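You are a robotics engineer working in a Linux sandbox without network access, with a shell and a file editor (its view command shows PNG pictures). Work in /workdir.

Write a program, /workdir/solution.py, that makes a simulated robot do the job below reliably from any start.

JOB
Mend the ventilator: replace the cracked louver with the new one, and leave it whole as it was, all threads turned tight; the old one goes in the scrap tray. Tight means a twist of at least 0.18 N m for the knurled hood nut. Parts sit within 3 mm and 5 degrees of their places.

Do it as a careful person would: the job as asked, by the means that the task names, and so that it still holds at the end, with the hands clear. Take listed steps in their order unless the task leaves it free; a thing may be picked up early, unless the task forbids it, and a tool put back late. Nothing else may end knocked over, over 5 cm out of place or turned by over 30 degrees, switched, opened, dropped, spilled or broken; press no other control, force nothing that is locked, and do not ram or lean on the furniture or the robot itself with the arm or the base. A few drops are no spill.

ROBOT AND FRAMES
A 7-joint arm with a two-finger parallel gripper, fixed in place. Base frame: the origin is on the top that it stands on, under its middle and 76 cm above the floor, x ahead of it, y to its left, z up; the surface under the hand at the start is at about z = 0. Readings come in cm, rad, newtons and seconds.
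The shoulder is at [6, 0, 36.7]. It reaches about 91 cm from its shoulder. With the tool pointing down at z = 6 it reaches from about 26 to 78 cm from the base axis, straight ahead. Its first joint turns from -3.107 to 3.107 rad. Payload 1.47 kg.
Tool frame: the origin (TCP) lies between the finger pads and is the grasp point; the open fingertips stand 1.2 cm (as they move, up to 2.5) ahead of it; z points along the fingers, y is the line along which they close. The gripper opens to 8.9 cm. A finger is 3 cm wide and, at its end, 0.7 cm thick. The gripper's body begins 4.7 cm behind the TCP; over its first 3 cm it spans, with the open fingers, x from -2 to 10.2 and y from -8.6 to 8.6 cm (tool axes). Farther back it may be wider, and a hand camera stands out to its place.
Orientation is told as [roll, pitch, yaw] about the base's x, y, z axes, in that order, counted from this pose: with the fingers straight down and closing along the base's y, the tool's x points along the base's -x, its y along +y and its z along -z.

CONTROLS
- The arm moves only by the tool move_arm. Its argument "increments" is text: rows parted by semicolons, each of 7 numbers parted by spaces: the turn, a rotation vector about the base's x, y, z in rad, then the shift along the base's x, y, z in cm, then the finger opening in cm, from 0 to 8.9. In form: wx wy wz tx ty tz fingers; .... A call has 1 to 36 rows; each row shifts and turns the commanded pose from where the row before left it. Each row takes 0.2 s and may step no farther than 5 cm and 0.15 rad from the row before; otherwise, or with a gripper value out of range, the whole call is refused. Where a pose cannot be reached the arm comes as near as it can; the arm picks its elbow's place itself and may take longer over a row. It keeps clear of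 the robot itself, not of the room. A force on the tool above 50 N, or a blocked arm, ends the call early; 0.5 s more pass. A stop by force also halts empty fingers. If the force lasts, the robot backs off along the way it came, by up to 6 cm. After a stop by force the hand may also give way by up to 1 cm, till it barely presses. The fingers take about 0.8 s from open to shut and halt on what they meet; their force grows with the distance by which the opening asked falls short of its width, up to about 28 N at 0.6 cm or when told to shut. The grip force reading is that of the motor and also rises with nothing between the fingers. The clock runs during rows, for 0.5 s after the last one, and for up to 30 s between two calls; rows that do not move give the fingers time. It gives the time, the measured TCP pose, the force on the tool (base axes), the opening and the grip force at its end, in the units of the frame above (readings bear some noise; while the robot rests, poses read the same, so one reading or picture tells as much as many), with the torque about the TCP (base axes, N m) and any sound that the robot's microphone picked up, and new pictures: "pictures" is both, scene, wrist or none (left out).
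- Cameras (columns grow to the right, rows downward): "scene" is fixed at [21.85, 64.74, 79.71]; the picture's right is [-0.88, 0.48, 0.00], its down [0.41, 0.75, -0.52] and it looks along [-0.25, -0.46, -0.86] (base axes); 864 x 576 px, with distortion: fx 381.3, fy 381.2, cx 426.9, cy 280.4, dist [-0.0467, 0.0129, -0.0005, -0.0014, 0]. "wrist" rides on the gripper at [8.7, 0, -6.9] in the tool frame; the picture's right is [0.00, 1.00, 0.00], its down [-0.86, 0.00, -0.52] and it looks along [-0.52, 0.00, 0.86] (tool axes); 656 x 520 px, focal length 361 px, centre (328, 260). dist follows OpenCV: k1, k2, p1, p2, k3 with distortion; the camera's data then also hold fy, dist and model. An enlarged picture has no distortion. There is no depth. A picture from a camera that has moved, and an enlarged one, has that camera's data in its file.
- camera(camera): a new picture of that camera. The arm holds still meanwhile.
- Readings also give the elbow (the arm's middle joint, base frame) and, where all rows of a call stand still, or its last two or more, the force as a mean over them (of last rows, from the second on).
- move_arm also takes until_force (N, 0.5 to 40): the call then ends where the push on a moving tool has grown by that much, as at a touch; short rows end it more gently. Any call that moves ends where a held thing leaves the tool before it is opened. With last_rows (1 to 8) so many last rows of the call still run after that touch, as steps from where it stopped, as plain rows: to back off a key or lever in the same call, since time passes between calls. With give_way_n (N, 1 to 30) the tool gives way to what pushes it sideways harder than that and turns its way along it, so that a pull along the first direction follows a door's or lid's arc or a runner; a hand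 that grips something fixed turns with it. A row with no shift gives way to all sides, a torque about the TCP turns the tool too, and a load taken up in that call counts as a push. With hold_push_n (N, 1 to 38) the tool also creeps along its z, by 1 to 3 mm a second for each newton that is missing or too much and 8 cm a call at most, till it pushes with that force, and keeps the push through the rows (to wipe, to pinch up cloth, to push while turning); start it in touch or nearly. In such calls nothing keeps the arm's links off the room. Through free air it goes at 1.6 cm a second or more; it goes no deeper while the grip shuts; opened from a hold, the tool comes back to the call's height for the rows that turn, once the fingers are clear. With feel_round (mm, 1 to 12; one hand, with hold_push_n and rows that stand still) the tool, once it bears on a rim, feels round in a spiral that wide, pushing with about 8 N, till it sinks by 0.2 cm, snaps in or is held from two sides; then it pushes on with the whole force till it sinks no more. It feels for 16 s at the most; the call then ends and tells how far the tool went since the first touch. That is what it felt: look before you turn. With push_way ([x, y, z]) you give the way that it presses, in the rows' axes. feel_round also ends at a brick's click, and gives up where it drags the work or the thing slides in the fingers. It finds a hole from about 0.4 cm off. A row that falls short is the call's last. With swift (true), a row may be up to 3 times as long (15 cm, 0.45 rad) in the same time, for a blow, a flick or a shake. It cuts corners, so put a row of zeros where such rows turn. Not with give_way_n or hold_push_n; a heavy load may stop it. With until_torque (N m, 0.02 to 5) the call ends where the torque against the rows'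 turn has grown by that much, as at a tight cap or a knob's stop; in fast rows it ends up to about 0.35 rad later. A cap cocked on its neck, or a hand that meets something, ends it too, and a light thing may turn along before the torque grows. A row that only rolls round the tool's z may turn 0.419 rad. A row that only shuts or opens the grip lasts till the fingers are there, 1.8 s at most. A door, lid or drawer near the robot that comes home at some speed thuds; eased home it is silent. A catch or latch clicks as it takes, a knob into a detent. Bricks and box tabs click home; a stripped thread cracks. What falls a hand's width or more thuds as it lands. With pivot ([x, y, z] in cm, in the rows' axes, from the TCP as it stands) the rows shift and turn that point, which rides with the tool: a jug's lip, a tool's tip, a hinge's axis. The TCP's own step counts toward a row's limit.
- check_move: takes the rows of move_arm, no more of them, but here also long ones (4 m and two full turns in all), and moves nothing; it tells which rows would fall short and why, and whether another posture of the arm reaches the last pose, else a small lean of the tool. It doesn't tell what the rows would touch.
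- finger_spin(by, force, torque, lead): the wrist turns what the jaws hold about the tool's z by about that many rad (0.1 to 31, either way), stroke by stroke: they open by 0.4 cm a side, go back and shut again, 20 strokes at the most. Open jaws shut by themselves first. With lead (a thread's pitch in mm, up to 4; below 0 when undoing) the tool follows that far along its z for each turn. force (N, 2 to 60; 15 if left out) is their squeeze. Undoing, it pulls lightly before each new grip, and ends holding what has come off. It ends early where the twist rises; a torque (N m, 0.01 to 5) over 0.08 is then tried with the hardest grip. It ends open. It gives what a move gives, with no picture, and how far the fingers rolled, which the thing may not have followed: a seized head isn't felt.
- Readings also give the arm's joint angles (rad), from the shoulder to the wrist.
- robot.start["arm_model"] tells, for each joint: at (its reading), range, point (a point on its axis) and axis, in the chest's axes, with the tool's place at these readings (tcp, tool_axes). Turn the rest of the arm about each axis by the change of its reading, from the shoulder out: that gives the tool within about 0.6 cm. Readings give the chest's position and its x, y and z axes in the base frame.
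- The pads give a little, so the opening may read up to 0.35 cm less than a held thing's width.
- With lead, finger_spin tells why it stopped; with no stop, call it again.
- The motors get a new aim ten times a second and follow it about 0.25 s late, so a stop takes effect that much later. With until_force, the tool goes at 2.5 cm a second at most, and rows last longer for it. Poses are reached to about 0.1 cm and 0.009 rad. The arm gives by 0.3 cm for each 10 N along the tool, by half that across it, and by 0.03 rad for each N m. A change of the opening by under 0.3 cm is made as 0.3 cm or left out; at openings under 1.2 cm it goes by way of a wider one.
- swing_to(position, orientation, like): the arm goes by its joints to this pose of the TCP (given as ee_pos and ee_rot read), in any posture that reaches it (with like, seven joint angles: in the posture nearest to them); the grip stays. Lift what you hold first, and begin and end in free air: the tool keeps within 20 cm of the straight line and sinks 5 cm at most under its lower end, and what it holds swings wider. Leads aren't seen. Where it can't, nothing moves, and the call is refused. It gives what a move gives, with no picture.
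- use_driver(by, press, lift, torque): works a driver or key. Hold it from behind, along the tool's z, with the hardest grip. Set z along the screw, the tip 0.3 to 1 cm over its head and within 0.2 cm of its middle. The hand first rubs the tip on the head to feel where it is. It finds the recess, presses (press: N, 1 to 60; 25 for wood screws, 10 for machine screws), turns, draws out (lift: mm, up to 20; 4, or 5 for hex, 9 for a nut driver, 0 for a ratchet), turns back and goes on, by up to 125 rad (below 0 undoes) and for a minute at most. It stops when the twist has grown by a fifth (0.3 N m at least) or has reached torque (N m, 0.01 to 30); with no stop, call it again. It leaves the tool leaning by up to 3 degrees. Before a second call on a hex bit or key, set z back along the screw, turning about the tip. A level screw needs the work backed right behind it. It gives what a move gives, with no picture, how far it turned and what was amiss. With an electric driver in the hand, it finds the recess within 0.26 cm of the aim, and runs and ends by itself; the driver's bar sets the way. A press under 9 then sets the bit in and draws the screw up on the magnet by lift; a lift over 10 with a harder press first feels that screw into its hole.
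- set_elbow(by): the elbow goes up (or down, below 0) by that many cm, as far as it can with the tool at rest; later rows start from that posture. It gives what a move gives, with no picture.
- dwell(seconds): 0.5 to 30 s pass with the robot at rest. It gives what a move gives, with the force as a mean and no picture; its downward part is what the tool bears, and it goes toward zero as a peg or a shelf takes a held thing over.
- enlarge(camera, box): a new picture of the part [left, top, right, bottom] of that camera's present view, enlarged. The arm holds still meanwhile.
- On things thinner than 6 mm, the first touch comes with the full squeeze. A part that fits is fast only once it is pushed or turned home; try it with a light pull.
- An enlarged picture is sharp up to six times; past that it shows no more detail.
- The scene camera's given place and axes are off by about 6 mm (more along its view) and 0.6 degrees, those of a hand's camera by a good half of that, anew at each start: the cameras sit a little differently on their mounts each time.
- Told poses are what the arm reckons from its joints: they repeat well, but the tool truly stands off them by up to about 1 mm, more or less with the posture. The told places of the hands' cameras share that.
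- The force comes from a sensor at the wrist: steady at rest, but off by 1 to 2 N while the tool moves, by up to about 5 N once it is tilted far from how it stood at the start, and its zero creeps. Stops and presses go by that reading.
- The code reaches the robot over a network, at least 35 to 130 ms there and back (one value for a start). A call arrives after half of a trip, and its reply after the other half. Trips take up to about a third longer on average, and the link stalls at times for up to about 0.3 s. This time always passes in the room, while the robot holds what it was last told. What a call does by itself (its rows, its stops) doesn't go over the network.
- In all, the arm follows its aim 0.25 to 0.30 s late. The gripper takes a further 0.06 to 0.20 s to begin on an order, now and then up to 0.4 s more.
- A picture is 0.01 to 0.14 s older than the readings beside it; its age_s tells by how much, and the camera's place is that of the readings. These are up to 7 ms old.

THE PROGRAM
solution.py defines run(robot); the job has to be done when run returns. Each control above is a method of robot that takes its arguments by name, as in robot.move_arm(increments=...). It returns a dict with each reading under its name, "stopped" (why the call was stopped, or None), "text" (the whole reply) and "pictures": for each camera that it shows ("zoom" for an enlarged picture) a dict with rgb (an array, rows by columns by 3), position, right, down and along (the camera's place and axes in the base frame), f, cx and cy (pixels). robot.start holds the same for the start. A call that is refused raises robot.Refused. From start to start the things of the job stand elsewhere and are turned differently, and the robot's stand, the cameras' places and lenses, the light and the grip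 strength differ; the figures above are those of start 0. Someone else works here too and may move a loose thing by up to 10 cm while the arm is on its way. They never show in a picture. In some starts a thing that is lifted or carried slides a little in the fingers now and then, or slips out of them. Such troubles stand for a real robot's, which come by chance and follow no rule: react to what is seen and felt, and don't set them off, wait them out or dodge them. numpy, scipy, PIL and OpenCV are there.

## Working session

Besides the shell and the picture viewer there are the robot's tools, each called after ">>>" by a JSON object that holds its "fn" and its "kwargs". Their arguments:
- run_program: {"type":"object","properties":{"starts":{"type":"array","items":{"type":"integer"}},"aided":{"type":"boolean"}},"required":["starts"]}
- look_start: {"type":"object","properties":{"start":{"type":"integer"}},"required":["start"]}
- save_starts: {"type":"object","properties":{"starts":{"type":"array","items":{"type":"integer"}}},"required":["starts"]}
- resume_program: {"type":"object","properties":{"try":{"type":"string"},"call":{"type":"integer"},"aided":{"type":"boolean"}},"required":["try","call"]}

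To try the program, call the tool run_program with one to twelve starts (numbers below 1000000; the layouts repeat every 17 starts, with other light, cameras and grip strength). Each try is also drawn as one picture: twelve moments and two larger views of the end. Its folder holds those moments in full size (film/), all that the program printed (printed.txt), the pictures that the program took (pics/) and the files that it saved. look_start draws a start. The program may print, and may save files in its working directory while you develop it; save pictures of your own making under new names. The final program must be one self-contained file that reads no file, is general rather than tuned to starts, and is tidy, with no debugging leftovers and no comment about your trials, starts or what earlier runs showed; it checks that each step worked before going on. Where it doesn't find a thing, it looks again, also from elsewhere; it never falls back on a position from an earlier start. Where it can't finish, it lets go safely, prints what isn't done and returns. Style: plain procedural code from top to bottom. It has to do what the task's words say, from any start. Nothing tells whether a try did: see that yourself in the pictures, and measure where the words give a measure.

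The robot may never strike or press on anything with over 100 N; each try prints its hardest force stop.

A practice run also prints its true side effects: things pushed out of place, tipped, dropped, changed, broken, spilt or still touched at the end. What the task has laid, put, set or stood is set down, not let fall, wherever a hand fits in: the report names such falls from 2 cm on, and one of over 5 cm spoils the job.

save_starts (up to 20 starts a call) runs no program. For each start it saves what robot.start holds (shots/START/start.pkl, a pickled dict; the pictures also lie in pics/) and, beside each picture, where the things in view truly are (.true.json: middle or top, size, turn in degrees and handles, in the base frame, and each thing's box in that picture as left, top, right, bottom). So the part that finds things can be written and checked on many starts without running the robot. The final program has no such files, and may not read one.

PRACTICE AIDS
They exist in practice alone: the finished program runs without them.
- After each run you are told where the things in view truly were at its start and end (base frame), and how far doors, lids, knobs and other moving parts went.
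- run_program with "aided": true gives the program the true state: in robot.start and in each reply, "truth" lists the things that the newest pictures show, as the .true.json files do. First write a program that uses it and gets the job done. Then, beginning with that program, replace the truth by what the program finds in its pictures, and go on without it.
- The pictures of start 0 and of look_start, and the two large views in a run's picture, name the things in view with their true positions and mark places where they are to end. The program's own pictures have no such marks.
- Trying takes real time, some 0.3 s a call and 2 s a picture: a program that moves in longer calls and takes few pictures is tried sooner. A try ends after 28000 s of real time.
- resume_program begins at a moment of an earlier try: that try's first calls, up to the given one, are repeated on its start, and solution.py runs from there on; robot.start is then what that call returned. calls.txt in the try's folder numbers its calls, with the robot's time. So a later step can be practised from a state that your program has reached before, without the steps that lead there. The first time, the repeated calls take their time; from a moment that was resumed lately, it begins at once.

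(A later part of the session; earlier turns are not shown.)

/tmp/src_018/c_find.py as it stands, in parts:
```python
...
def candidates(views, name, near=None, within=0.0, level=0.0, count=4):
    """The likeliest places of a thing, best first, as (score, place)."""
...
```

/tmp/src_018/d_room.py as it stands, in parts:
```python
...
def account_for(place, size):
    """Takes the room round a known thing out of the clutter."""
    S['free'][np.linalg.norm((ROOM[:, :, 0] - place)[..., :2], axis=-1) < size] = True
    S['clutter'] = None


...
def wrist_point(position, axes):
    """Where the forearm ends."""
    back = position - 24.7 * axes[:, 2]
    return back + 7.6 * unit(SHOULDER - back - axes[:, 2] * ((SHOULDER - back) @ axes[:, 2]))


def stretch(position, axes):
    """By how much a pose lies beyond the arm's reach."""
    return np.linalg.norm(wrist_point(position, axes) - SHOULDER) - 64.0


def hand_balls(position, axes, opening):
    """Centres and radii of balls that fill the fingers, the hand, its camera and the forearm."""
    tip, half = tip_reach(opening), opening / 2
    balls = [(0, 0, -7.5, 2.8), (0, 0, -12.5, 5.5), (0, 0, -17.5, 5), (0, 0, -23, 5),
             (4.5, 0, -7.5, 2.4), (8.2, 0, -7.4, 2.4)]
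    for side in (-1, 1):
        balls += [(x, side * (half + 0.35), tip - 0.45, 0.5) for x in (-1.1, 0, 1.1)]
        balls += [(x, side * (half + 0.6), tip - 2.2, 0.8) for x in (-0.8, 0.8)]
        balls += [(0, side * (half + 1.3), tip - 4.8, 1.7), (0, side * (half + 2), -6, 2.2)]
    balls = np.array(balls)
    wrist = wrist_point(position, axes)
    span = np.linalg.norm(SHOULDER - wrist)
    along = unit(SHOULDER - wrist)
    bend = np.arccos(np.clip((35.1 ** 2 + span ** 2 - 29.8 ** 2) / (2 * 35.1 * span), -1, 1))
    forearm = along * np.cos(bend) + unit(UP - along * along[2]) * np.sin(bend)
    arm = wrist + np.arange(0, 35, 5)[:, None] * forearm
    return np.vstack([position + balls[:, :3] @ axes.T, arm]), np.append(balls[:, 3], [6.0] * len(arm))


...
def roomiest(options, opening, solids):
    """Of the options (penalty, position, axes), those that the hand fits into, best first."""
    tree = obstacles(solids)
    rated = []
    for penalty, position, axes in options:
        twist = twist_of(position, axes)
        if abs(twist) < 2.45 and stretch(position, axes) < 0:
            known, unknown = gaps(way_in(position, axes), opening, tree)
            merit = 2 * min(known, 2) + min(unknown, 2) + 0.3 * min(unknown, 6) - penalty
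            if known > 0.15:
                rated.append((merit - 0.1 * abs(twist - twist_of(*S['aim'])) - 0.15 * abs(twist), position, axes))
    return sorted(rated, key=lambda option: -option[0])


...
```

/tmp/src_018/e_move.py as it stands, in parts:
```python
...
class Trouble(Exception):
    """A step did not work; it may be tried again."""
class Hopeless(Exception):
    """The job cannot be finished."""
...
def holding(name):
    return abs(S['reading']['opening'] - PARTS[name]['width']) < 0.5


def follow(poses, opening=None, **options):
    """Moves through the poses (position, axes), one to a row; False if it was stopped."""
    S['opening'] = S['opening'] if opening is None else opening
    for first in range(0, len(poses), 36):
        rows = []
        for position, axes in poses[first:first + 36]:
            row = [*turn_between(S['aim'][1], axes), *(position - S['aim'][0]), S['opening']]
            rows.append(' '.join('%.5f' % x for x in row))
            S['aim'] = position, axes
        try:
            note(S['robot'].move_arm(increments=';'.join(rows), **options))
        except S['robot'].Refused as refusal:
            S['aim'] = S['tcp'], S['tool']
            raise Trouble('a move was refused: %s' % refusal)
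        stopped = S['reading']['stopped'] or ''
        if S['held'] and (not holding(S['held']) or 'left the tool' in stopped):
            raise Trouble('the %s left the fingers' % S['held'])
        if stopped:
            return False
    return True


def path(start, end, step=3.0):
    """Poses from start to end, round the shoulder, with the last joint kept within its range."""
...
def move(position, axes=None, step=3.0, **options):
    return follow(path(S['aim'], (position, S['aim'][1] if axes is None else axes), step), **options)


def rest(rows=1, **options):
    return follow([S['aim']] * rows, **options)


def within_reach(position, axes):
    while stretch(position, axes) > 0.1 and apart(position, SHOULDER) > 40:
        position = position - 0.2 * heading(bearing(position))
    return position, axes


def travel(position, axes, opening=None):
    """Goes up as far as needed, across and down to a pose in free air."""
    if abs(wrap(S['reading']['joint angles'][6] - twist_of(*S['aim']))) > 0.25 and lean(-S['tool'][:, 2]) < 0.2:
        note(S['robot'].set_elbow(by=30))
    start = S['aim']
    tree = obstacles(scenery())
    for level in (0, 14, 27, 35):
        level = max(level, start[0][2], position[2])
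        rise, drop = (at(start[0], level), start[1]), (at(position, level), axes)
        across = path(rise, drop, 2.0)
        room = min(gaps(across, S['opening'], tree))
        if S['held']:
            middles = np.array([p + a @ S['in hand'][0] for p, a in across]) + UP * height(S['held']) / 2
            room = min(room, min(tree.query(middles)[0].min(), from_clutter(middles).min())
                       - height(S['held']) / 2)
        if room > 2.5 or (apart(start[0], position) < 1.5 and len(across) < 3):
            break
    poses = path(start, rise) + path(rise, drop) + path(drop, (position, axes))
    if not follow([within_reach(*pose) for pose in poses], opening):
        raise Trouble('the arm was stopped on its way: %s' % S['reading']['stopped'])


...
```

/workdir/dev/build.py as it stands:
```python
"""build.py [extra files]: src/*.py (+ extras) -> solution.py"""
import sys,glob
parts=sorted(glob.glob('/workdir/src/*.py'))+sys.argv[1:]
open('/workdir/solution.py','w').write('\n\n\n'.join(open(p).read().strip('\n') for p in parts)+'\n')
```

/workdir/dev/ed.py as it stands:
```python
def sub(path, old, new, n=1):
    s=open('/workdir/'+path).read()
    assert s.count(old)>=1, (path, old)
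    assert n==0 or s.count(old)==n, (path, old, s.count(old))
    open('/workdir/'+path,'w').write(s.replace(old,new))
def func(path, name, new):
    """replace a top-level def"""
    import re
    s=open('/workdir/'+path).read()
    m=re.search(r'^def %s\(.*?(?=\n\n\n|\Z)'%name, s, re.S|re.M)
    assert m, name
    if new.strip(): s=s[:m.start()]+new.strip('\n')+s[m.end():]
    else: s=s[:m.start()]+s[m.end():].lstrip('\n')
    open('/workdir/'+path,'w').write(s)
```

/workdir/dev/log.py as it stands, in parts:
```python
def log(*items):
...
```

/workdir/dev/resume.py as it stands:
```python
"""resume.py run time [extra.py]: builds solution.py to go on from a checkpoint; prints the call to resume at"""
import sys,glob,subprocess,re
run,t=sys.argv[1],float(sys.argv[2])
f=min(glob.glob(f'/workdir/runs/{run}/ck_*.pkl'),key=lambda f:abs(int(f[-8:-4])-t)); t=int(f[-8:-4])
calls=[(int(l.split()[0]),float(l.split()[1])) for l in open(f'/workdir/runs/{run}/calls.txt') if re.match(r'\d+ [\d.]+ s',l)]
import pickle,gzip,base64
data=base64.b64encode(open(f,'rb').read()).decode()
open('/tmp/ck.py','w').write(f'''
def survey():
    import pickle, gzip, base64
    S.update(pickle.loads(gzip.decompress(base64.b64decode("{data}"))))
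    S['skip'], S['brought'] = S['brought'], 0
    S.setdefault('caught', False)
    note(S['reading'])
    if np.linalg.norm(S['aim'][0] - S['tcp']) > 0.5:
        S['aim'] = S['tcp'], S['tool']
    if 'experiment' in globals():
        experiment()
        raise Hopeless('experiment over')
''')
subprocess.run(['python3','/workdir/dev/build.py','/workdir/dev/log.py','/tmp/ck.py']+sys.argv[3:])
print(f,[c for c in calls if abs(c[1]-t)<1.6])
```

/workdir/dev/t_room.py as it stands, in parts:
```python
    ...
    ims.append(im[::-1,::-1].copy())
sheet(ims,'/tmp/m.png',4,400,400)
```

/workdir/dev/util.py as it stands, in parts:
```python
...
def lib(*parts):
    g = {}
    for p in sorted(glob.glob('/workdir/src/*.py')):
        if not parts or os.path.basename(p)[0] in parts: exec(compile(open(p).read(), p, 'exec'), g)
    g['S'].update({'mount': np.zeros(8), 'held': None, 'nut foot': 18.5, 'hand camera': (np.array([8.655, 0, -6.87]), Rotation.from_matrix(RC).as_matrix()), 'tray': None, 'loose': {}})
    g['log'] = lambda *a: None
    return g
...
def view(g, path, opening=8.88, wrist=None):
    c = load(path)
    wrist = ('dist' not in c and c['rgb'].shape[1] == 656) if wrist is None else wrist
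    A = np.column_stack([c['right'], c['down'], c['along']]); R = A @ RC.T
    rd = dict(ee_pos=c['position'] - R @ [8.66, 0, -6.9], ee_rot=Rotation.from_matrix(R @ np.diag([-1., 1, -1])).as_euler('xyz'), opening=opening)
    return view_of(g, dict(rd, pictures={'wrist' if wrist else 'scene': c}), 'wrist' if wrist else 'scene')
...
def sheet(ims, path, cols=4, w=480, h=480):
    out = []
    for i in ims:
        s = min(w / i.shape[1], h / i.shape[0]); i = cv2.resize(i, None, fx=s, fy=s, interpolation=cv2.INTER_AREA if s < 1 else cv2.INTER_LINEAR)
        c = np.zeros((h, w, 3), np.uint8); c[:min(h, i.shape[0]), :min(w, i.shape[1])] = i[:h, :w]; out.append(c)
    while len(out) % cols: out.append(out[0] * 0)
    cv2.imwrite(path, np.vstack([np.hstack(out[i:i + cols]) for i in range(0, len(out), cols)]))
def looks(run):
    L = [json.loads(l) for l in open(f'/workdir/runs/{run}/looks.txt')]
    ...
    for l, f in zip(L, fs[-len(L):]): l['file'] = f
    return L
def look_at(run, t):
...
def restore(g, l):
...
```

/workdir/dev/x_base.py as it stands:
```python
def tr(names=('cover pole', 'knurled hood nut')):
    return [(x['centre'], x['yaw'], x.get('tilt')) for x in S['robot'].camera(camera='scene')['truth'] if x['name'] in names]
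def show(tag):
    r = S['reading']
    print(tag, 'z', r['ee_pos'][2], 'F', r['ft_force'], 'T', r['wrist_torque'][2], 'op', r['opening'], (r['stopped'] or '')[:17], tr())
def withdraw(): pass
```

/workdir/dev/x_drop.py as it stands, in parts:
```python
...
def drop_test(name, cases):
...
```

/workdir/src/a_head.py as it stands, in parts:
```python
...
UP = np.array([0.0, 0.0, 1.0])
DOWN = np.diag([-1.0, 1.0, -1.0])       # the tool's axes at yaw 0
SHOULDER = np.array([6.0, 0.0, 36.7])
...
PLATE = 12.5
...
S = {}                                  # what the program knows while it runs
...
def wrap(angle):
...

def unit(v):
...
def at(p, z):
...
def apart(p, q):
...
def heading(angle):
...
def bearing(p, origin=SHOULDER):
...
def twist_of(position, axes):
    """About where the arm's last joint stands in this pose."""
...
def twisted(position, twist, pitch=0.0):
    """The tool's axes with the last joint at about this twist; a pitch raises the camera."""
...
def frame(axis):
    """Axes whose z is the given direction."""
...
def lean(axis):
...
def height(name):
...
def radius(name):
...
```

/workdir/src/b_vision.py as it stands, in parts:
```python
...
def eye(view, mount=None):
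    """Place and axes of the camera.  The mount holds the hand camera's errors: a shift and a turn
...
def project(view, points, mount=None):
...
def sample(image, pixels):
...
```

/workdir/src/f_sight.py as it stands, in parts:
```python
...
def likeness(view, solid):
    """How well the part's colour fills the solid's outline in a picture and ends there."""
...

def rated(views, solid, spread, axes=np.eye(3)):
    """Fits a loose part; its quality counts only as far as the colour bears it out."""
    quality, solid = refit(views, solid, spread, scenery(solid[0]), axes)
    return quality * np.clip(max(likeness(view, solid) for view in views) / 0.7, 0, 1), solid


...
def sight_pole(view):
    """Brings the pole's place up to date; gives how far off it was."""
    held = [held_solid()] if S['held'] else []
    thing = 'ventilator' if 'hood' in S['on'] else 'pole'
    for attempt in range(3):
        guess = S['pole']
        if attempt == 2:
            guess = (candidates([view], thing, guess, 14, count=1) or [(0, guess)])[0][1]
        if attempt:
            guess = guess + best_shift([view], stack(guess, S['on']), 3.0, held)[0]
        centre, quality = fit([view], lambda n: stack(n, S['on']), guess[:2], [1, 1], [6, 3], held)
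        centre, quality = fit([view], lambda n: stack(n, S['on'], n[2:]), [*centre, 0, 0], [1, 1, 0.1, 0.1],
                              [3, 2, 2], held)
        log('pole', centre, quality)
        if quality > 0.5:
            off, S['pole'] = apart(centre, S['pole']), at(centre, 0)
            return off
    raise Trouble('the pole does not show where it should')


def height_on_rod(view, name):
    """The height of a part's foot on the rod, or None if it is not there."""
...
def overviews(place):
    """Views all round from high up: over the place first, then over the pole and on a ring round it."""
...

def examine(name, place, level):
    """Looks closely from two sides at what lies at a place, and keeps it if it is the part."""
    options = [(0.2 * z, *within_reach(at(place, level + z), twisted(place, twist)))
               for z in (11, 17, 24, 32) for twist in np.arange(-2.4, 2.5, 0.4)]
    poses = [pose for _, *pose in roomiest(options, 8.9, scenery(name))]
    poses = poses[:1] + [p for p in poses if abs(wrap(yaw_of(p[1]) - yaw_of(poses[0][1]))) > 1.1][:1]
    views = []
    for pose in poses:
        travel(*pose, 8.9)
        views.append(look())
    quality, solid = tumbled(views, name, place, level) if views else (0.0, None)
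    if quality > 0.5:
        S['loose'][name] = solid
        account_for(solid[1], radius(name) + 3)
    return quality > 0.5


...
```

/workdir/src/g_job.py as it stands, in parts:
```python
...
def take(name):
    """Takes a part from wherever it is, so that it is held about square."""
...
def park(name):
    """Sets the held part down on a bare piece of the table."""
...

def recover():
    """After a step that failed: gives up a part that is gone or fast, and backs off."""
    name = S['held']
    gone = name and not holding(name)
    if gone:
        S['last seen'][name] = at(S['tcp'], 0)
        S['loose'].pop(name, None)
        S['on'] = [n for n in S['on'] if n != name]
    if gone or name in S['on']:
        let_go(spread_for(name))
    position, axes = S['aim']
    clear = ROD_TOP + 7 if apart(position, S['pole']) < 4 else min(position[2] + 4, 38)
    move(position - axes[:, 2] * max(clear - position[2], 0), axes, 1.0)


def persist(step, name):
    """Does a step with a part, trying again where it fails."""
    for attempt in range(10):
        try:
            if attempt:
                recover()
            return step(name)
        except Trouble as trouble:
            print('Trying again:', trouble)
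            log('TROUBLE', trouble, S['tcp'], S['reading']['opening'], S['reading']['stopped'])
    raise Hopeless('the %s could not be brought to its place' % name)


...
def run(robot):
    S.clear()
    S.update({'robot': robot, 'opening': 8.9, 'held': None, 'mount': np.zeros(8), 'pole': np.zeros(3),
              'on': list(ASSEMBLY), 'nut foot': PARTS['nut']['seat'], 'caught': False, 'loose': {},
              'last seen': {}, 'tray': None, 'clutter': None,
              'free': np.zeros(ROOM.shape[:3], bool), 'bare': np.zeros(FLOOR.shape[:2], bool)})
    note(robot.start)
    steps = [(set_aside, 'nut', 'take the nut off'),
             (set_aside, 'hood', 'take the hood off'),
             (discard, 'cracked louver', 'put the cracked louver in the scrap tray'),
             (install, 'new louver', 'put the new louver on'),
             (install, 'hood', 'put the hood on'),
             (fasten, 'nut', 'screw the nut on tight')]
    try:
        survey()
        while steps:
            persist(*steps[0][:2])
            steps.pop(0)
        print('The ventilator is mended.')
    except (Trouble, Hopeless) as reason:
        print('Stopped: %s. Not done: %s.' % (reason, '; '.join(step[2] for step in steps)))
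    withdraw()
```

View /workdir/runs/028_start115/film.png

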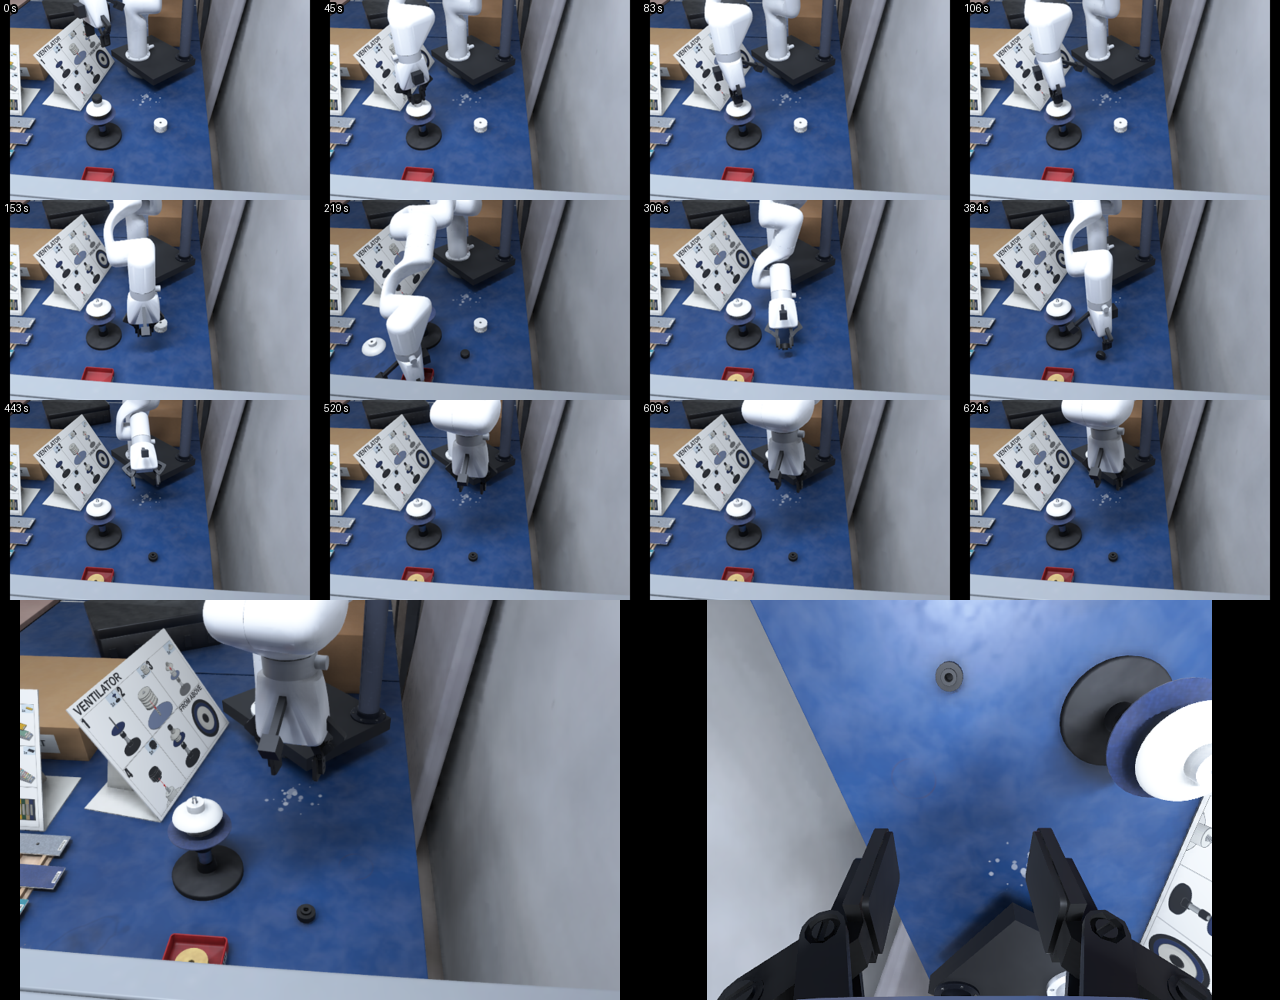

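```bash
cd /workdir && python3 - <<'EOF'
import json
for l in open('runs/028_start115/looks.txt'):
    l=json.loads(l)
    if 430<l['t']<550: print(l['t'],l['ee_pos'],l['ee_rot'])
EOF
awk '$2>432 && $2<482' runs/028_start115/calls.txt | tr '\n' ';'; ls runs/028_start115/ck*
```

```text
432.9 [39.94, 45.85, 7.81] [0.002, -0.004, -2.211]
434.0 [39.94, 45.85, 7.81] [0.002, -0.004, -2.211]
451.9 [26.64, 33.27, 36.9] [0.0, 0.003, -0.028]
458.4 [26.29, 32.76, 37.33] [0.002, 0.002, -2.127]
463.1 [26.31, 32.52, 37.6] [-0.002, 0.003, -2.936]
470.3 [33.21, 43.99, 37.52] [-0.002, 0.005, -1.827]
473.9 [33.41, 44.14, 37.46] [-0.002, 0.014, -2.122]
479.3 [33.49, 44.24, 37.42] [0.0, 0.016, -2.005]
483.3 [33.41, 44.11, 38.15] [0.002, 0.025, -2.005]
486.4 [33.48, 44.21, 38.02] [0.002, 0.024, -2.18]
489.4 [33.43, 44.14, 37.92] [0.003, 0.033, -2.253]
493.7 [33.56, 44.44, 37.91] [0.0, 0.031, -1.993]
496.8 [33.69, 44.47, 37.78] [-0.007, 0.033, -2.182]
501.9 [33.63, 44.42, 37.68] [-0.007, 0.033, -2.246]
516.7 [34.06, 44.46, 34.23] [-0.024, 0.016, -2.475]
530.5 [34.08, 44.32, 35.06] [-0.026, 0.017, -2.438]
544.9 [34.29, 44.19, 34.75] [-0.026, 0.019, -2.47]
225 432.9 s move_arm;226 433.0 s camera;227 433.1 s camera;228 434.0 s move_arm;229 435.2 s set_elbow;230 439.2 s move_arm;231 441.1 s move_arm;232 442.8 s move_arm;233 442.9 s camera;234 443.0 s camera;235 444.4 s move_arm;236 451.1 s move_arm;237 451.9 s move_arm;238 453.1 s set_elbow;239 457.6 s move_arm;240 458.4 s move_arm;241 460.0 s set_elbow;242 462.3 s move_arm;243 463.1 s move_arm;244 464.6 s set_elbow;245 468.6 s move_arm;246 470.3 s move_arm;247 471.2 s set_elbow;248 473.0 s move_arm;249 473.9 s move_arm;250 476.5 s set_elbow;251 478.5 s move_arm;252 479.3 s move_arm;253 480.4 s move_arm;254 481.3 s set_elbow;runs/028_start115/ck_0291.pkl
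runs/028_start115/ck_0311.pkl
runs/028_start115/ck_0433.pkl
runs/028_start115/ck_0444.pkl
runs/028_start115/ck_0480.pkl
runs/028_start115/ck_0513.pkl
runs/028_start115/ck_0527.pkl
runs/028_start115/ck_0541.pkl
runs/028_start115/ck_0556.pkl
runs/028_start115/ck_0570.pkl
runs/028_start115/ck_0584.pkl
runs/028_start115/ck_0597.pkl
runs/028_start115/ck_0611.pkl
```

```bash
cd /workdir && cat > /tmp/x.py <<'EOF'
_n2 = note
def note(reading):
    _n2(reading)
    if 'aim' in S and S.get('spy'):
        print('--', reading['clock'], 'aim', S['aim'][0].round(1), 'tcp', reading['ee_pos'], 'J', reading['joint angles'], 'elbow', reading['elbow'], '\n     ', ' | '.join(reading['text'].split('\n')[12:])[:400])
        S['spy'] += 1
        if S['spy'] > 9: raise Hopeless('enough')
def experiment():
    S['skip'] = 0; S['spy'] = 1
    note(S['reading'])
    take('nut')
EOF
python3 dev/resume.py 028_start115 444 dev/x_base.py dev/x_drop.py /tmp/x.py
```

```text
/workdir/runs/028_start115/ck_0444.pkl [(232, 442.8), (233, 442.9), (234, 443.0), (235, 444.4)]
```

>>> {"fn": "resume_program", "kwargs": {"try": "028_start115", "call": 235, "aided": true}}

```text
start 115: the program ran to its end; ended at 463 s after 8 calls; force stops 0; side effects: none; picture: runs/029_start115/film.png
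truly, at the start (base frame, cm): cover pole middle [44.4, 27.8, 9.9], turned -105.0 degrees; louver middle [24.4, 38.9, 1.7], turned 22.0 degrees; rain hood middle [44.4, 27.8, 16.9], turned -105.0 degrees; knurled hood nut middle [44.4, 27.8, 19.7], turned -105.0 degrees; cracked louver middle [44.4, 27.8, 14.2], turned -105.0 degrees; scrap tray top [58.3, 45.6, 0.4], turned -135.0 degrees
truly, at the end (base frame, cm): 
-- 444.4 aim [25.  30.6 21.4] tcp [25.04, 30.59, 21.36] J [1.548, 0.08, -0.543, 3.161, -0.037, -0.988, 0.049] elbow [8.91, 6.81, 65.63] 
      chest axes: [[1.0, 0.0, 0.0], [0.0, 1.0, 0.0], [0.0, 0.0, 1.0]]
-- 447.8 aim [26. 32. 38.] tcp [25.1, 30.65, 37.94] J [2.993, 0.93, -2.553, 2.67, -1.88, -0.829, 1.97] elbow [-14.19, 5.89, 57.7] 
      chest axes: [[1.0, 0.0, 0.0], [0.0, 1.0, 0.0], [0.0, 0.0, 1.0]]
-- 448.6 aim [26. 32. 38.] tcp [25.12, 30.65, 37.96] J [2.993, 0.929, -2.553, 2.67, -1.88, -0.831, 1.97] elbow [-14.2, 6.0, 57.7] 
      chest axes: [[1.0, 0.0, 0.0], [0.0, 1.0, 0.0], [0.0, 0.0, 1.0]]
-- 452.0 aim [26. 32. 38.] tcp [25.47, 31.15, 37.96] J [2.946, -0.407, -2.042, 1.74, -2.93, -1.281, 1.808] elbow [20.4, 1.92, 62.7] 
      
-- 452.8 aim [26. 32. 38.] tcp [25.49, 31.19, 38.01] J [2.95, -0.407, -2.044, 1.738, -2.932, -1.283, 1.812] elbow [20.4, 1.92, 62.7] 
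      chest axes: [[1.0, 0.0, 0.0], [0.0, 1.0, 0.0], [0.0, 0.0, 1.0]]
-- 454.2 aim [26. 32. 38.] tcp [25.4, 31.1, 38.02] J [3.068, -0.497, -2.053, 1.641, -3.053, -1.379, 1.763] elbow [22.41, 3.5, 61.31] 
      chest axes: [[1.0, 0.0, 0.0], [0.0, 1.0, 0.0], [0.0, 0.0, 1.0]]
-- 455.1 aim [26. 32. 38.] tcp [25.4, 31.1, 38.01] J [3.068, -0.497, -2.053, 1.642, -3.051, -1.379, 1.763] elbow [22.41, 3.5, 61.31] 
      chest axes: [[1.0, 0.0, 0.0], [0.0, 1.0, 0.0], [0.0, 0.0, 1.0]]
-- 462.1 aim [39. 26. 17.] tcp [38.62, 25.44, 16.93] J [1.873, 1.22, -1.613, 2.293, -1.693, -1.08, 2.871] elbow [2.8, 27.8, 47.02] 
      
-- 463.0 aim [39. 26. 17.] tcp [38.61, 25.46, 16.98] J [1.874, 1.22, -1.614, 2.293, -1.693, -1.082, 2.871] elbow [2.79, 27.68, 46.99] 
      chest axes: [[1.0, 0.0, 0.0], [0.0, 1.0, 0.0], [0.0, 0.0, 1.0]]
Stopped: enough. Not done: take the nut off; take the hood off; put the cracked louver in the scrap tray; put the new louver on; put the hood on; screw the nut on tight.
```

```bash
cd /workdir && cat > /tmp/x.py <<'EOF'
def say(tag):
    r = S['reading']; print('--', tag, r['clock'], 'aim', S['aim'][0].round(1), 'tcp', r['ee_pos'], r['ee_rot'], 'J', r['joint angles'], 'elbow', r['elbow'], 'stopped', r['stopped'], '\n     ', ' | '.join(r['text'].split('\n')[9:])[:700])
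def experiment():
    S['aim'] = S['tcp'], S['tool']
    say('start')
    move(S['tcp'] - 12 * UP); say('down')
    rest(); say('rest')
    follow([(S['aim'][0] + 1.0 * UP, S['aim'][1])]); say('up 1')
    p = at(S['tcp'], 42); axes = twisted(p, 0.0)
    b = bearing(p)
    try:
        note(S['robot'].swing_to(position=list(p), orientation=list(Rotation.from_matrix(axes @ DOWN).as_euler('xyz')), like=[b, -0.2, 0, 1.95, 0, 1.4, 0])); say('swung')
    except S['robot'].Refused as e: print('refused', e)
    S['aim'] = S['tcp'], S['tool']
    move(S['tcp'] - 12 * UP); say('down')
EOF
python3 dev/resume.py 028_start115 480 dev/x_base.py /tmp/x.py
```

```text
/workdir/runs/028_start115/ck_0480.pkl [(251, 478.5), (252, 479.3), (253, 480.4), (254, 481.3)]
```

>>> {"fn": "resume_program", "kwargs": {"try": "028_start115", "call": 253}}

```text
start 115: the program ran to its end; ended at 491 s after 5 calls; force stops 0; side effects: none; picture: runs/030_start115/film.png
truly, at the start (base frame, cm): cover pole middle [44.4, 27.8, 9.9], turned -105.0 degrees; louver middle [24.4, 38.9, 1.7], turned 22.0 degrees; rain hood middle [44.4, 27.8, 16.9], turned -105.0 degrees; knurled hood nut middle [44.4, 27.8, 19.7], turned -105.0 degrees; cracked louver middle [44.4, 27.8, 14.2], turned -105.0 degrees; scrap tray top [58.3, 45.6, 0.4], turned -135.0 degrees
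truly, at the end (base frame, cm): 
-- start 480.4 aim [33.5 44.2 37.6] tcp [33.49, 44.24, 37.65] [0.0, 0.016, -2.005] J [1.082, 0.895, -0.265, 0.578, -2.932, -1.669, 2.943] elbow [19.51, 22.31, 51.13] stopped None 
      out of reach, approached as far as the arm can: row 1 (row 1: joint 5, 6 at its end (1 is at the shoulder); short by 0.6 cm and 0.0 rad) | joints allow a turn about the tool's z of: [0.175, -5.934] | chest position: [0.01, -0.01, 36.68] | chest axes: [[1.0, 0.0, 0.0], [0.0, 1.0, 0.0], [0.0, 0.0, 1.0]]
-- down 481.8 aim [33.5 44.2 25.6] tcp [33.43, 44.25, 25.66] [0.0, 0.016, -2.005] J [1.283, 0.829, -0.56, 1.131, -2.716, -1.274, 2.763] elbow [15.69, 22.78, 53.19] stopped None 
      joints allow a turn about the tool's z of: [0.524, -5.934] | chest position: [0.01, -0.01, 36.68] | chest axes: [[1.0, 0.0, 0.0], [0.0, 1.0, 0.0], [0.0, 0.0, 1.0]]
-- rest 482.7 aim [33.5 44.2 25.6] tcp [33.47, 44.24, 25.63] [0.0, 0.016, -2.005] J [1.281, 0.831, -0.559, 1.129, -2.716, -1.274, 2.763] elbow [15.69, 22.78, 53.19] stopped None 
      elbow: [15.69, 22.78, 53.19] | joints allow a turn about the tool's z of: [0.524, -5.934] | chest position: [0.01, -0.01, 36.68] | chest axes: [[1.0, 0.0, 0.0], [0.0, 1.0, 0.0], [0.0, 0.0, 1.0]]
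-- up 1 483.5 aim [33.5 44.2 26.6] tcp [33.44, 44.2, 26.62] [0.0, 0.016, -2.005] J [1.281, 0.826, -0.565, 1.112, -2.717, -1.299, 2.766] elbow [15.71, 22.72, 53.32] stopped None 
      joints allow a turn about the tool's z of: [0.524, -5.934] | chest position: [0.01, -0.01, 36.68] | chest axes: [[1.0, 0.0, 0.0], [0.0, 1.0, 0.0], [0.0, 0.0, 1.0]]
-- swung 489.8 aim [33.5 44.2 26.6] tcp [33.41, 44.23, 42.06] [0.004, 0.002, -2.126] J [0.915, 0.141, 0.113, 1.602, -0.021, 1.396, 0.014] elbow [11.22, 7.7, 65.02] stopped None 
      chest position: [0.01, -0.01, 36.68] | chest axes: [[1.0, 0.0, 0.0], [0.0, 1.0, 0.0], [0.0, 0.0, 1.0]]
-- down 491.3 aim [33.4 44.2 30.1] tcp [33.43, 44.19, 30.0] [0.003, 0.002, -2.128] J [0.984, 0.188, 0.035, 1.888, -0.012, 1.063, 0.01] elbow [11.71, 9.01, 64.51] stopped None 
      joints allow a turn about the tool's z of: [3.142, -3.142] | chest position: [0.01, -0.01, 36.68] | chest axes: [[1.0, 0.0, 0.0], [0.0, 1.0, 0.0], [0.0, 0.0, 1.0]]
Stopped: experiment over. Not done: take the nut off; take the hood off; put the cracked louver in the scrap tray; put the new louver on; put the hood on; screw the nut on tight.
```

```bash
cd /workdir && python3 - <<'EOF'
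import sys; sys.path.insert(0,'dev')
from util import *
g=lib(); S=g['S']
ims=[]
def add(run,t,p):
    l=look_at(run,t); v=restore(g,l); px=g['project'](v,np.array(p,float)); 
    d=np.linalg.norm(g['eye'](v)[0]-p); r=int(361*3.0/d); x,y=px.astype(int)
    im=cv2.imread(l['file'])[max(y-r,0):y+r,max(x-r,0):x+r]; im=((im/255.)**0.6*255).astype(np.uint8); im=cv2.resize(im,(300,300),interpolation=cv2.INTER_CUBIC)
    cv2.putText(im,'%s %d'%(run[:3],l['t']),(4,16),0,.55,(0,255,255),1); ims.append(im)
print([round(l['t']) for l in looks('028_start115')])
for t,p in [(337,(44.7,54.3,1.2)),(341,(44.7,54.3,1.2)),(349,(44.7,54.3,1.2)),(378,(39.7,45.5,1.7)),(382,(39.7,45.5,1.7)),(388,(39.7,45.5,1.7)),(410,(40,45.8,1.2)),(415,(40,45.8,1.2)),(419,(40,45.8,1.2)),(425,(40,45.8,1.2))]: add('028_start115',t,p)
print([round(l['t']) for l in looks('018_start108')])
for t in (309,313): add('018_start108',t,(47.7,51.5,1.2))
for t in (356,396): 
    l=look_at('028_start115',t); add('028_start115',t,np.array(l['ee_pos'])+g['Rotation'].from_euler('xyz',l['ee_rot']).as_matrix()@[0,0,-1.5])
sheet(ims,'/tmp/m.png',5,300,300)
EOF
```

```text
[295, 303, 318, 324, 329, 337, 341, 349, 356, 364, 377, 382, 388, 396, 401, 410, 414, 419, 425, 433, 434, 452, 458, 463, 470, 474, 479, 483, 486, 489, 494, 497, 502, 517, 530, 545, 560, 573, 587, 601, 615]
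[10, 14, 18, 22, 26, 32, 42, 80, 113, 148, 153, 162, 168, 177, 181, 190, 195, 207, 210, 214, 223, 228, 235, 240, 252, 257, 265, 269, 280, 285, 293, 298, 304, 309, 313, 320, 327, 334, 354, 389, 427, 471]
```

View /tmp/m.png

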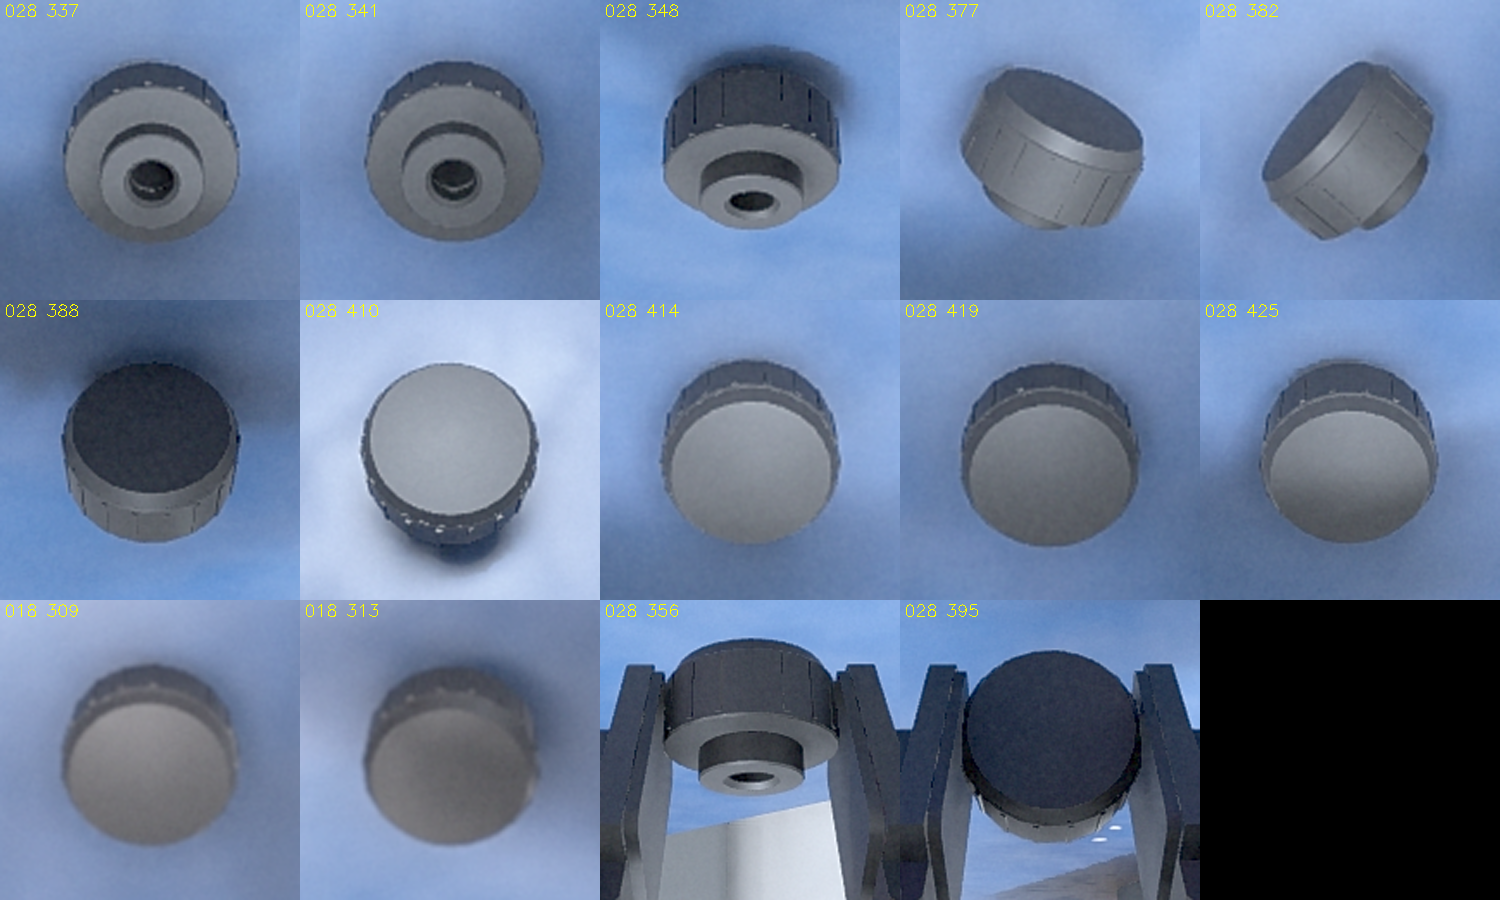

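```bash
cd /workdir && cat > /tmp/e.py <<'EOF'
import sys; sys.path.insert(0,'/workdir/dev')
from ed import *
M='src/e_move.py'
func(M,'note','''
def note(reading):
    """Keeps a reading.  S['aim'] tracks the commanded pose; a stop, or a row that falls short,
    sets it to the measured one."""
    S['reading'] = reading
    S['tcp'] = np.array(reading['ee_pos'], float)
    S['tool'] = Rotation.from_euler('xyz', reading['ee_rot']).as_matrix() @ DOWN
    S['halt'] = reading.get('stopped') or 'out of reach' * ('out of reach' in reading.get('text', ''))
    if S['halt'] or 'aim' not in S:
        S['aim'] = S['tcp'], S['tool']
''')
sub(M,"""        stopped = S['reading']['stopped'] or ''
        if S['held'] and (not holding(S['held']) or 'left the tool' in stopped):
            raise Trouble('the %s left the fingers' % S['held'])
        if stopped:
""","""        if S['held'] and (not holding(S['held']) or 'left the tool' in S['halt']):
            raise Trouble('the %s left the fingers' % S['held'])
        if S['halt']:
""")
sub(M,"""def travel(position, axes, opening=None):
    \"\"\"Goes up as far as needed, across and down to a pose in free air.\"\"\"
    if abs(wrap(S['reading']['joint angles'][6] - twist_of(*S['aim']))) > 0.25 and lean(-S['tool'][:, 2]) < 0.2:
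        note(S['robot'].set_elbow(by=30))
""","""def askew():
    \"\"\"By how much the last joint differs from where it stands with the elbow over the arm.\"\"\"
    return abs(wrap(S['reading']['joint angles'][6] - twist_of(*S['aim'])))


def straighten():
    \"\"\"Brings the elbow over the arm; a wound-up arm is lifted and swung to its usual posture.\"\"\"
    note(S['robot'].set_elbow(by=30))
    if askew() > 1.2 or abs(S['reading']['joint angles'][4]) > 2.0:
        move(*within_reach(at(S['tcp'], 38), S['tool']))
        angle = bearing(S['tcp'])
        position = at(SHOULDER + 42 * heading(angle), 42)
        orientation = Rotation.from_matrix(twisted(position, 0.0) @ DOWN).as_euler('xyz')
        log('SWING', S['reading']['joint angles'])
        try:
            note(S['robot'].swing_to(position=position.tolist(), orientation=orientation.tolist(),
                                     like=[float(angle), 0.0, 0.0, 1.7, 0.0, 1.4, 0.0]))
        except S['robot'].Refused as refusal:
            raise Trouble('the arm cannot be unwound: %s' % refusal)
        S['aim'] = S['tcp'], S['tool']


def travel(position, axes, opening=None):
    \"\"\"Goes up as far as needed, across and down to a pose in free air.\"\"\"
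    if askew() > 0.25 and (lean(-S['tool'][:, 2]) < 0.2 or S['wound']):
        straighten()
""")
sub(M,"""    if not follow([within_reach(*pose) for pose in poses], opening):
        raise Trouble('the arm was stopped on its way: %s' % S['reading']['stopped'])
""","""    S['wound'] = not follow([within_reach(*pose) for pose in poses], opening)
    if S['wound']:
        raise Trouble('the arm was stopped on its way: %s' % S['halt'])
""")
sub('src/g_job.py',"'caught': False, 'loose': {},","'caught': False, 'wound': False, 'loose': {},")
sub('dev/resume.py',"S.setdefault('caught', False)","S.setdefault('caught', False); S.setdefault('wound', False)")
sub('src/d_room.py',"""        if abs(twist) < 2.45 and stretch(position, axes) < 0:
""","""        if abs(twist) < 2.45 and stretch(position, axes) < 0 and not cramped(position, axes):
""")
sub('src/d_room.py',"""def hand_balls(""","""def cramped(position, axes):
    \"\"\"Whether a pose folds the arm up against its shoulder.\"\"\"
    return (wrist_point(position, axes) - SHOULDER) @ heading(bearing(position)) < 16.0


def hand_balls(""")
sub('src/f_sight.py','''def rated(views''','''def wrong_way_round(view, solid):
    """The nut's top is plain and its foot shows the dark bore; True where the end that faces
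    the camera does not look as this pose has it."""
    name, foot, axis = solid
    facing = axis @ unit(eye(view)[0] - foot)
    if name != 'nut' or abs(facing) < 0.55:
        return False
    spokes = np.array([heading(a) for a in np.arange(0, 6.2, 0.4)]) @ frame(axis).T
    points = foot + axis * height(name) * (facing > 0) + np.array([0.15, 0.4, 0.8])[:, None, None] * spokes
    light = sample(view['rgb'], project(view, points)).mean(-1) + 8
    log('  bore', facing, light[:2].min() / np.median(light[2]))
    return (light[:2].min() < 0.72 * np.median(light[2])) != (facing < 0)


def rated(views''')
sub('src/f_sight.py',"""    return quality * np.clip(max(likeness(view, solid) for view in views) / 0.7, 0, 1), solid
""","""    quality *= np.clip(max(likeness(view, solid) for view in views) / 0.7, 0, 1)
    return quality * (1 - 0.45 * np.mean([wrong_way_round(view, solid) for view in views])), solid
""")
sub('src/g_job.py',"""                recover()
            return step(name)
""","""                recover()
            if attempt % 3 == 2 and S['held']:
                park(S['held'])
            return step(name)
""")
sub('src/g_job.py',"S['reading']['opening'], S['reading']['stopped'])","S['reading']['opening'], S['halt'])")
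EOF
python3 /tmp/e.py
cat > dev/t_bore.py <<'EOF'
import sys; sys.path.insert(0,'/workdir/dev')
from util import *
g=lib(); S=g['S']; R=[]
g['log']=lambda *a: R.append((round(float(a[1]),2),round(float(a[2]),2))) if a[0]=='  bore' else None
for run in sorted(os.path.basename(r) for r in glob.glob('/workdir/runs/018_*'))+['028_start115']:
    R.clear()
    for l in looks(run):
        s=l['loose'].get('nut')
        if s and not l['held'] and g['apart'](l['ee_pos'],s[0])<8 and l['ee_pos'][2]<16:
            v=restore(g,l); g['rated']([v],S['loose']['nut'],[1,1])
    print(run,R)
g['log']=lambda *a: print(*a) if a[0] in('tumbled',) else None
np.set_printoptions(legacy='1.25')
for run,ts,p in [('028_start115',(337,341),(44.7,54.3,0)),('028_start115',(377,382),(39.7,45.5,0)),('028_start115',(414,419),(40,45.8,0)),('018_start108',(309,313),(47.7,51.5,0)),('028_start115',(470,474),(36.4,48.7,0))]:
    vs=[restore(g,look_at(run,t)) for t in ts]
    print(g['tumbled'](vs,'nut',np.array(p,float),0.0))
EOF
python3 dev/t_bore.py | cut -c1-330
```

```text
018_start108 [(0.87, 0.92), (0.87, 0.96), (0.87, 0.92)]
018_start109 [(0.85, 0.96), (0.85, 0.82), (0.85, 0.94)]
018_start110 [(0.86, 0.94), (0.86, 0.93)]
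018_start111 [(0.87, 0.87), (0.87, 0.87)]
018_start112 [(0.87, 1.01), (0.86, 1.0), (0.86, 0.94)]
018_start113 [(0.86, 0.89), (0.86, 0.89)]
018_start114 [(0.87, 0.89), (0.94, 0.93), (0.87, 0.89)]
018_start115 [(0.87, 0.8), (0.87, 0.82)]
018_start116 [(0.88, 0.91), (0.87, 0.92)]
018_start117 [(0.87, 0.76), (0.86, 0.79)]
028_start115 [(0.87, 0.82), (0.86, 0.93), (0.95, 1.02), (0.87, 0.81)]
tumbled nut [(0.68, 44.6, 54.3, 0.9, 0.0, 0.0, -1.0), (0.46, 45.0, 54.5, 1.7, -0.84, -0.54, 0.0), (0.42, 44.9, 54.6, 1.7, -0.5, -0.87, 0.0), (0.39, 45.0, 54.2, 1.7, -1.0, 0.09, 0.0), (0.36, 45.0, 54.2, 1.7, -0.87, 0.48, 0.0)]
(0.6777149438858032, ('nut', array([44.63600928, 54.28951264,  2.3       ]), array([ 1.2246468e-16,  0.0000000e+00, -1.0000000e+00])))
tumbled nut [(0.56, 39.7, 45.6, 1.7, 0.86, 0.51, 0.0), (0.36, 39.8, 45.6, 1.7, 0.98, 0.2, 0.0), (0.35, 39.8, 45.6, 1.7, -0.91, -0.42, 0.0), (0.31, 39.8, 45.5, 1.7, 0.1, 0.7, 0.71), (0.3, 39.7, 45.5, 1.7, -0.96, -0.29, 0.0)]
(0.5587655305862427, ('nut', array([38.54530053, 44.87423564,  1.66      ]), array([8.57991237e-01, 5.13664324e-01, 6.12323400e-17])))
tumbled nut [(0.82, 40.0, 45.9, 1.4, 0.0, 0.0, 1.0), (0.47, 40.2, 46.1, 1.7, -0.5, -0.86, 0.0), (0.45, 40.3, 46.0, 1.7, -0.84, -0.54, 0.0), (0.43, 40.3, 45.9, 1.7, -1.0, -0.09, 0.0), (0.43, 40.1, 45.9, 1.7, 0.36, 0.61, 0.71)]
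(0.8185786008834839, ('nut', array([40.01751106, 45.86238656,  0.        ]), array([0., 0., 1.])))
tumbled nut [(0.84, 47.7, 51.5, 1.4, 0.0, 0.0, 1.0), (0.51, 47.8, 51.4, 1.7, -0.02, -0.71, 0.71), (0.49, 47.8, 51.4, 1.7, 0.38, -0.6, 0.71), (0.49, 47.8, 51.4, 1.7, -0.1, -0.7, 0.71), (0.47, 47.8, 51.5, 1.7, 0.58, -0.41, 0.71)]
(0.843886137008667, ('nut', array([47.7003491 , 51.52864859,  0.        ]), array([0., 0., 1.])))
tumbled nut [(0.49, 36.5, 48.7, 0.9, 0.0, 0.0, -1.0), (0.35, 36.5, 48.7, 1.7, -0.85, -0.52, 0.0), (0.35, 36.5, 48.8, 1.7, -0.55, -0.83, 0.0), (0.34, 36.6, 48.7, 1.7, -0.87, 0.49, 0.0), (0.31, 36.6, 48.7, 1.7, -0.99, -0.1, 0.0)]
(0.48549118638038635, ('nut', array([36.48771345, 48.73800264,  2.3       ]), array([ 1.2246468e-16,  0.0000000e+00, -1.0000000e+00])))
```

```bash
cd /workdir && cat > /tmp/e.py <<'EOF'
import sys; sys.path.insert(0,'/workdir/dev')
from ed import *
F='src/f_sight.py'
sub(F,"np.array([0.15, 0.4, 0.8])","np.array([0.15, 0.8])")
sub(F,"""    light = sample(view['rgb'], project(view, points)).mean(-1) + 8
    log('  bore', facing, light[:2].min() / np.median(light[2]))
    return (light[:2].min() < 0.72 * np.median(light[2])) != (facing < 0)
""","""    middle, ring = sample(view['rgb'], project(view, points)).mean((1, 2)) + 8
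    log('  bore', facing, middle / ring)
    return (middle < 0.8 * ring) != (facing < 0)
""")
sub(F,'''def examine(name, place, level):
    """Looks closely from two sides at what lies at a place, and keeps it if it is the part."""''','''def examine(name, place, level, least=0.5):
    """Looks closely from two sides at what lies at a place, and keeps it if it fits the part."""''')
sub(F,"""    if quality > 0.5:
        S['loose'][name] = solid
        account_for(solid[1], radius(name) + 3)
    return quality > 0.5
""","""    if quality > least:
        S['loose'][name] = solid
        account_for(solid[1], radius(name) + 3)
    return quality > least
""")
func(F,'find','''
def search(name, least):
    """Looks for a part on the rod, on the plate and on the table; True once it is found."""
    last = S['last seen'].get(name, S['pole'])
    tried = [solid[1] for solid in S['loose'].values()]
    for views in overviews(last):
        if apart(views[0]['tcp'], S['pole']) < 15:
            sight_pole(views[-1])
            if sum(height_on_rod(view, name) is not None for view in views) >= 2:
                S['on'].append(name)
                return True
        spots = [(score, place, 0.0) for score, place in candidates(views, name, last, 45, count=6)]
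        spots += [(score - 0.1, place, PLATE) for score, place in candidates(views, name, S['pole'], 6, PLATE, 1)]
        spots = sorted(spots, key=lambda spot: 0.01 * apart(spot[1], last) - spot[0])
        log('spots', [(round(s, 2), *p[:2], l) for s, p, l in spots])
        for _, place, level in [s for s in spots if all(apart(s[1], p) > 2 for p in tried)][:2]:
            if examine(name, place, level, least):
                return True
            tried.append(place)
    return False


def find(name):
    if not (search(name, 0.5) or search(name, 0.38)):
        raise Hopeless('the %s is not to be seen' % name)
''')
EOF
python3 /tmp/e.py; sed -i "s/g\['log'\]=lambda \*a: print(\*a) if a\[0\] in('tumbled',) else None/g['log']=lambda *a: R.append((round(float(a[1]),2),round(float(a[2]),2))) if a[0]=='  bore' else None/; s/    print(g\['tumbled'\](vs,'nut',np.array(p,float),0.0))/    R.clear(); print(g['tumbled'](vs,'nut',np.array(p,float),0.0)[0],R[:14],R[-2:])/" dev/t_bore.py; python3 dev/t_bore.py | cut -c1-330
```

```text
018_start108 [(0.87, 0.88), (0.87, 0.99), (0.87, 0.97)]
018_start109 [(0.85, 0.99), (0.85, 1.01), (0.85, 1.0)]
018_start110 [(0.86, 0.99), (0.86, 0.99)]
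018_start111 [(0.87, 1.03), (0.87, 1.03)]
018_start112 [(0.87, 1.04), (0.86, 1.02), (0.86, 1.02)]
018_start113 [(0.86, 1.01), (0.86, 1.01)]
018_start114 [(0.87, 1.02), (0.94, 0.99), (0.87, 1.01)]
018_start115 [(0.87, 1.03), (0.87, 1.06)]
018_start116 [(0.88, 0.99), (0.87, 1.0)]
018_start117 [(0.87, 0.99), (0.86, 0.98)]
028_start115 [(0.87, 1.05), (0.86, 1.03), (0.95, 1.08), (0.87, 1.04)]
0.6777149438858032 [(0.91, 0.2), (0.91, 0.26), (0.57, 1.23), (0.89, 1.08), (0.61, 1.2), (0.72, 1.38), (0.68, 1.3), (0.94, 1.22), (-0.89, 0.26), (-0.88, 0.34), (-0.9, 0.24), (-0.9, 0.34), (-0.89, 0.24), (-0.9, 0.34)] [(0.87, 1.24), (0.61, 1.1)]
0.5587655305862427 [(0.92, 1.25), (0.92, 1.25), (0.6, 1.2), (0.91, 1.07), (0.7, 1.27), (0.94, 1.19), (0.93, 1.29), (0.64, 1.34), (-0.9, 1.13), (-0.9, 1.17), (0.77, 1.36), (0.97, 1.27), (0.77, 1.35), (0.97, 1.27)] [(0.77, 1.35), (0.97, 1.27)]
0.8185786008834839 [(0.91, 1.03), (0.91, 1.01), (0.95, 1.12), (0.75, 0.99), (0.92, 1.15), (0.62, 0.98), (0.89, 1.11), (0.91, 1.13), (0.73, 1.01), (0.95, 1.06), (-0.88, 1.02), (-0.88, 0.99)] [(-0.88, 1.02), (-0.88, 0.99)]
0.843886137008667 [(0.92, 1.01), (0.89, 0.95), (0.78, 0.99), (0.96, 0.99), (0.75, 0.98), (0.96, 0.98), (0.9, 1.09), (0.91, 0.99), (0.94, 1.17), (0.83, 0.99), (-0.89, 1.0), (-0.87, 0.96)] [(-0.89, 1.0), (-0.87, 0.96)]
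0.5399117469787598 [(1.0, 0.47), (1.0, 0.51), (0.69, 1.1), (0.67, 1.04), (0.77, 1.18), (0.73, 1.16), (0.66, 1.02), (0.68, 0.99), (0.74, 1.15), (0.7, 1.12), (-1.0, 0.47), (-1.0, 0.52), (0.78, 1.14), (0.75, 1.13)] [(0.72, 1.05), (0.74, 1.0)]
```

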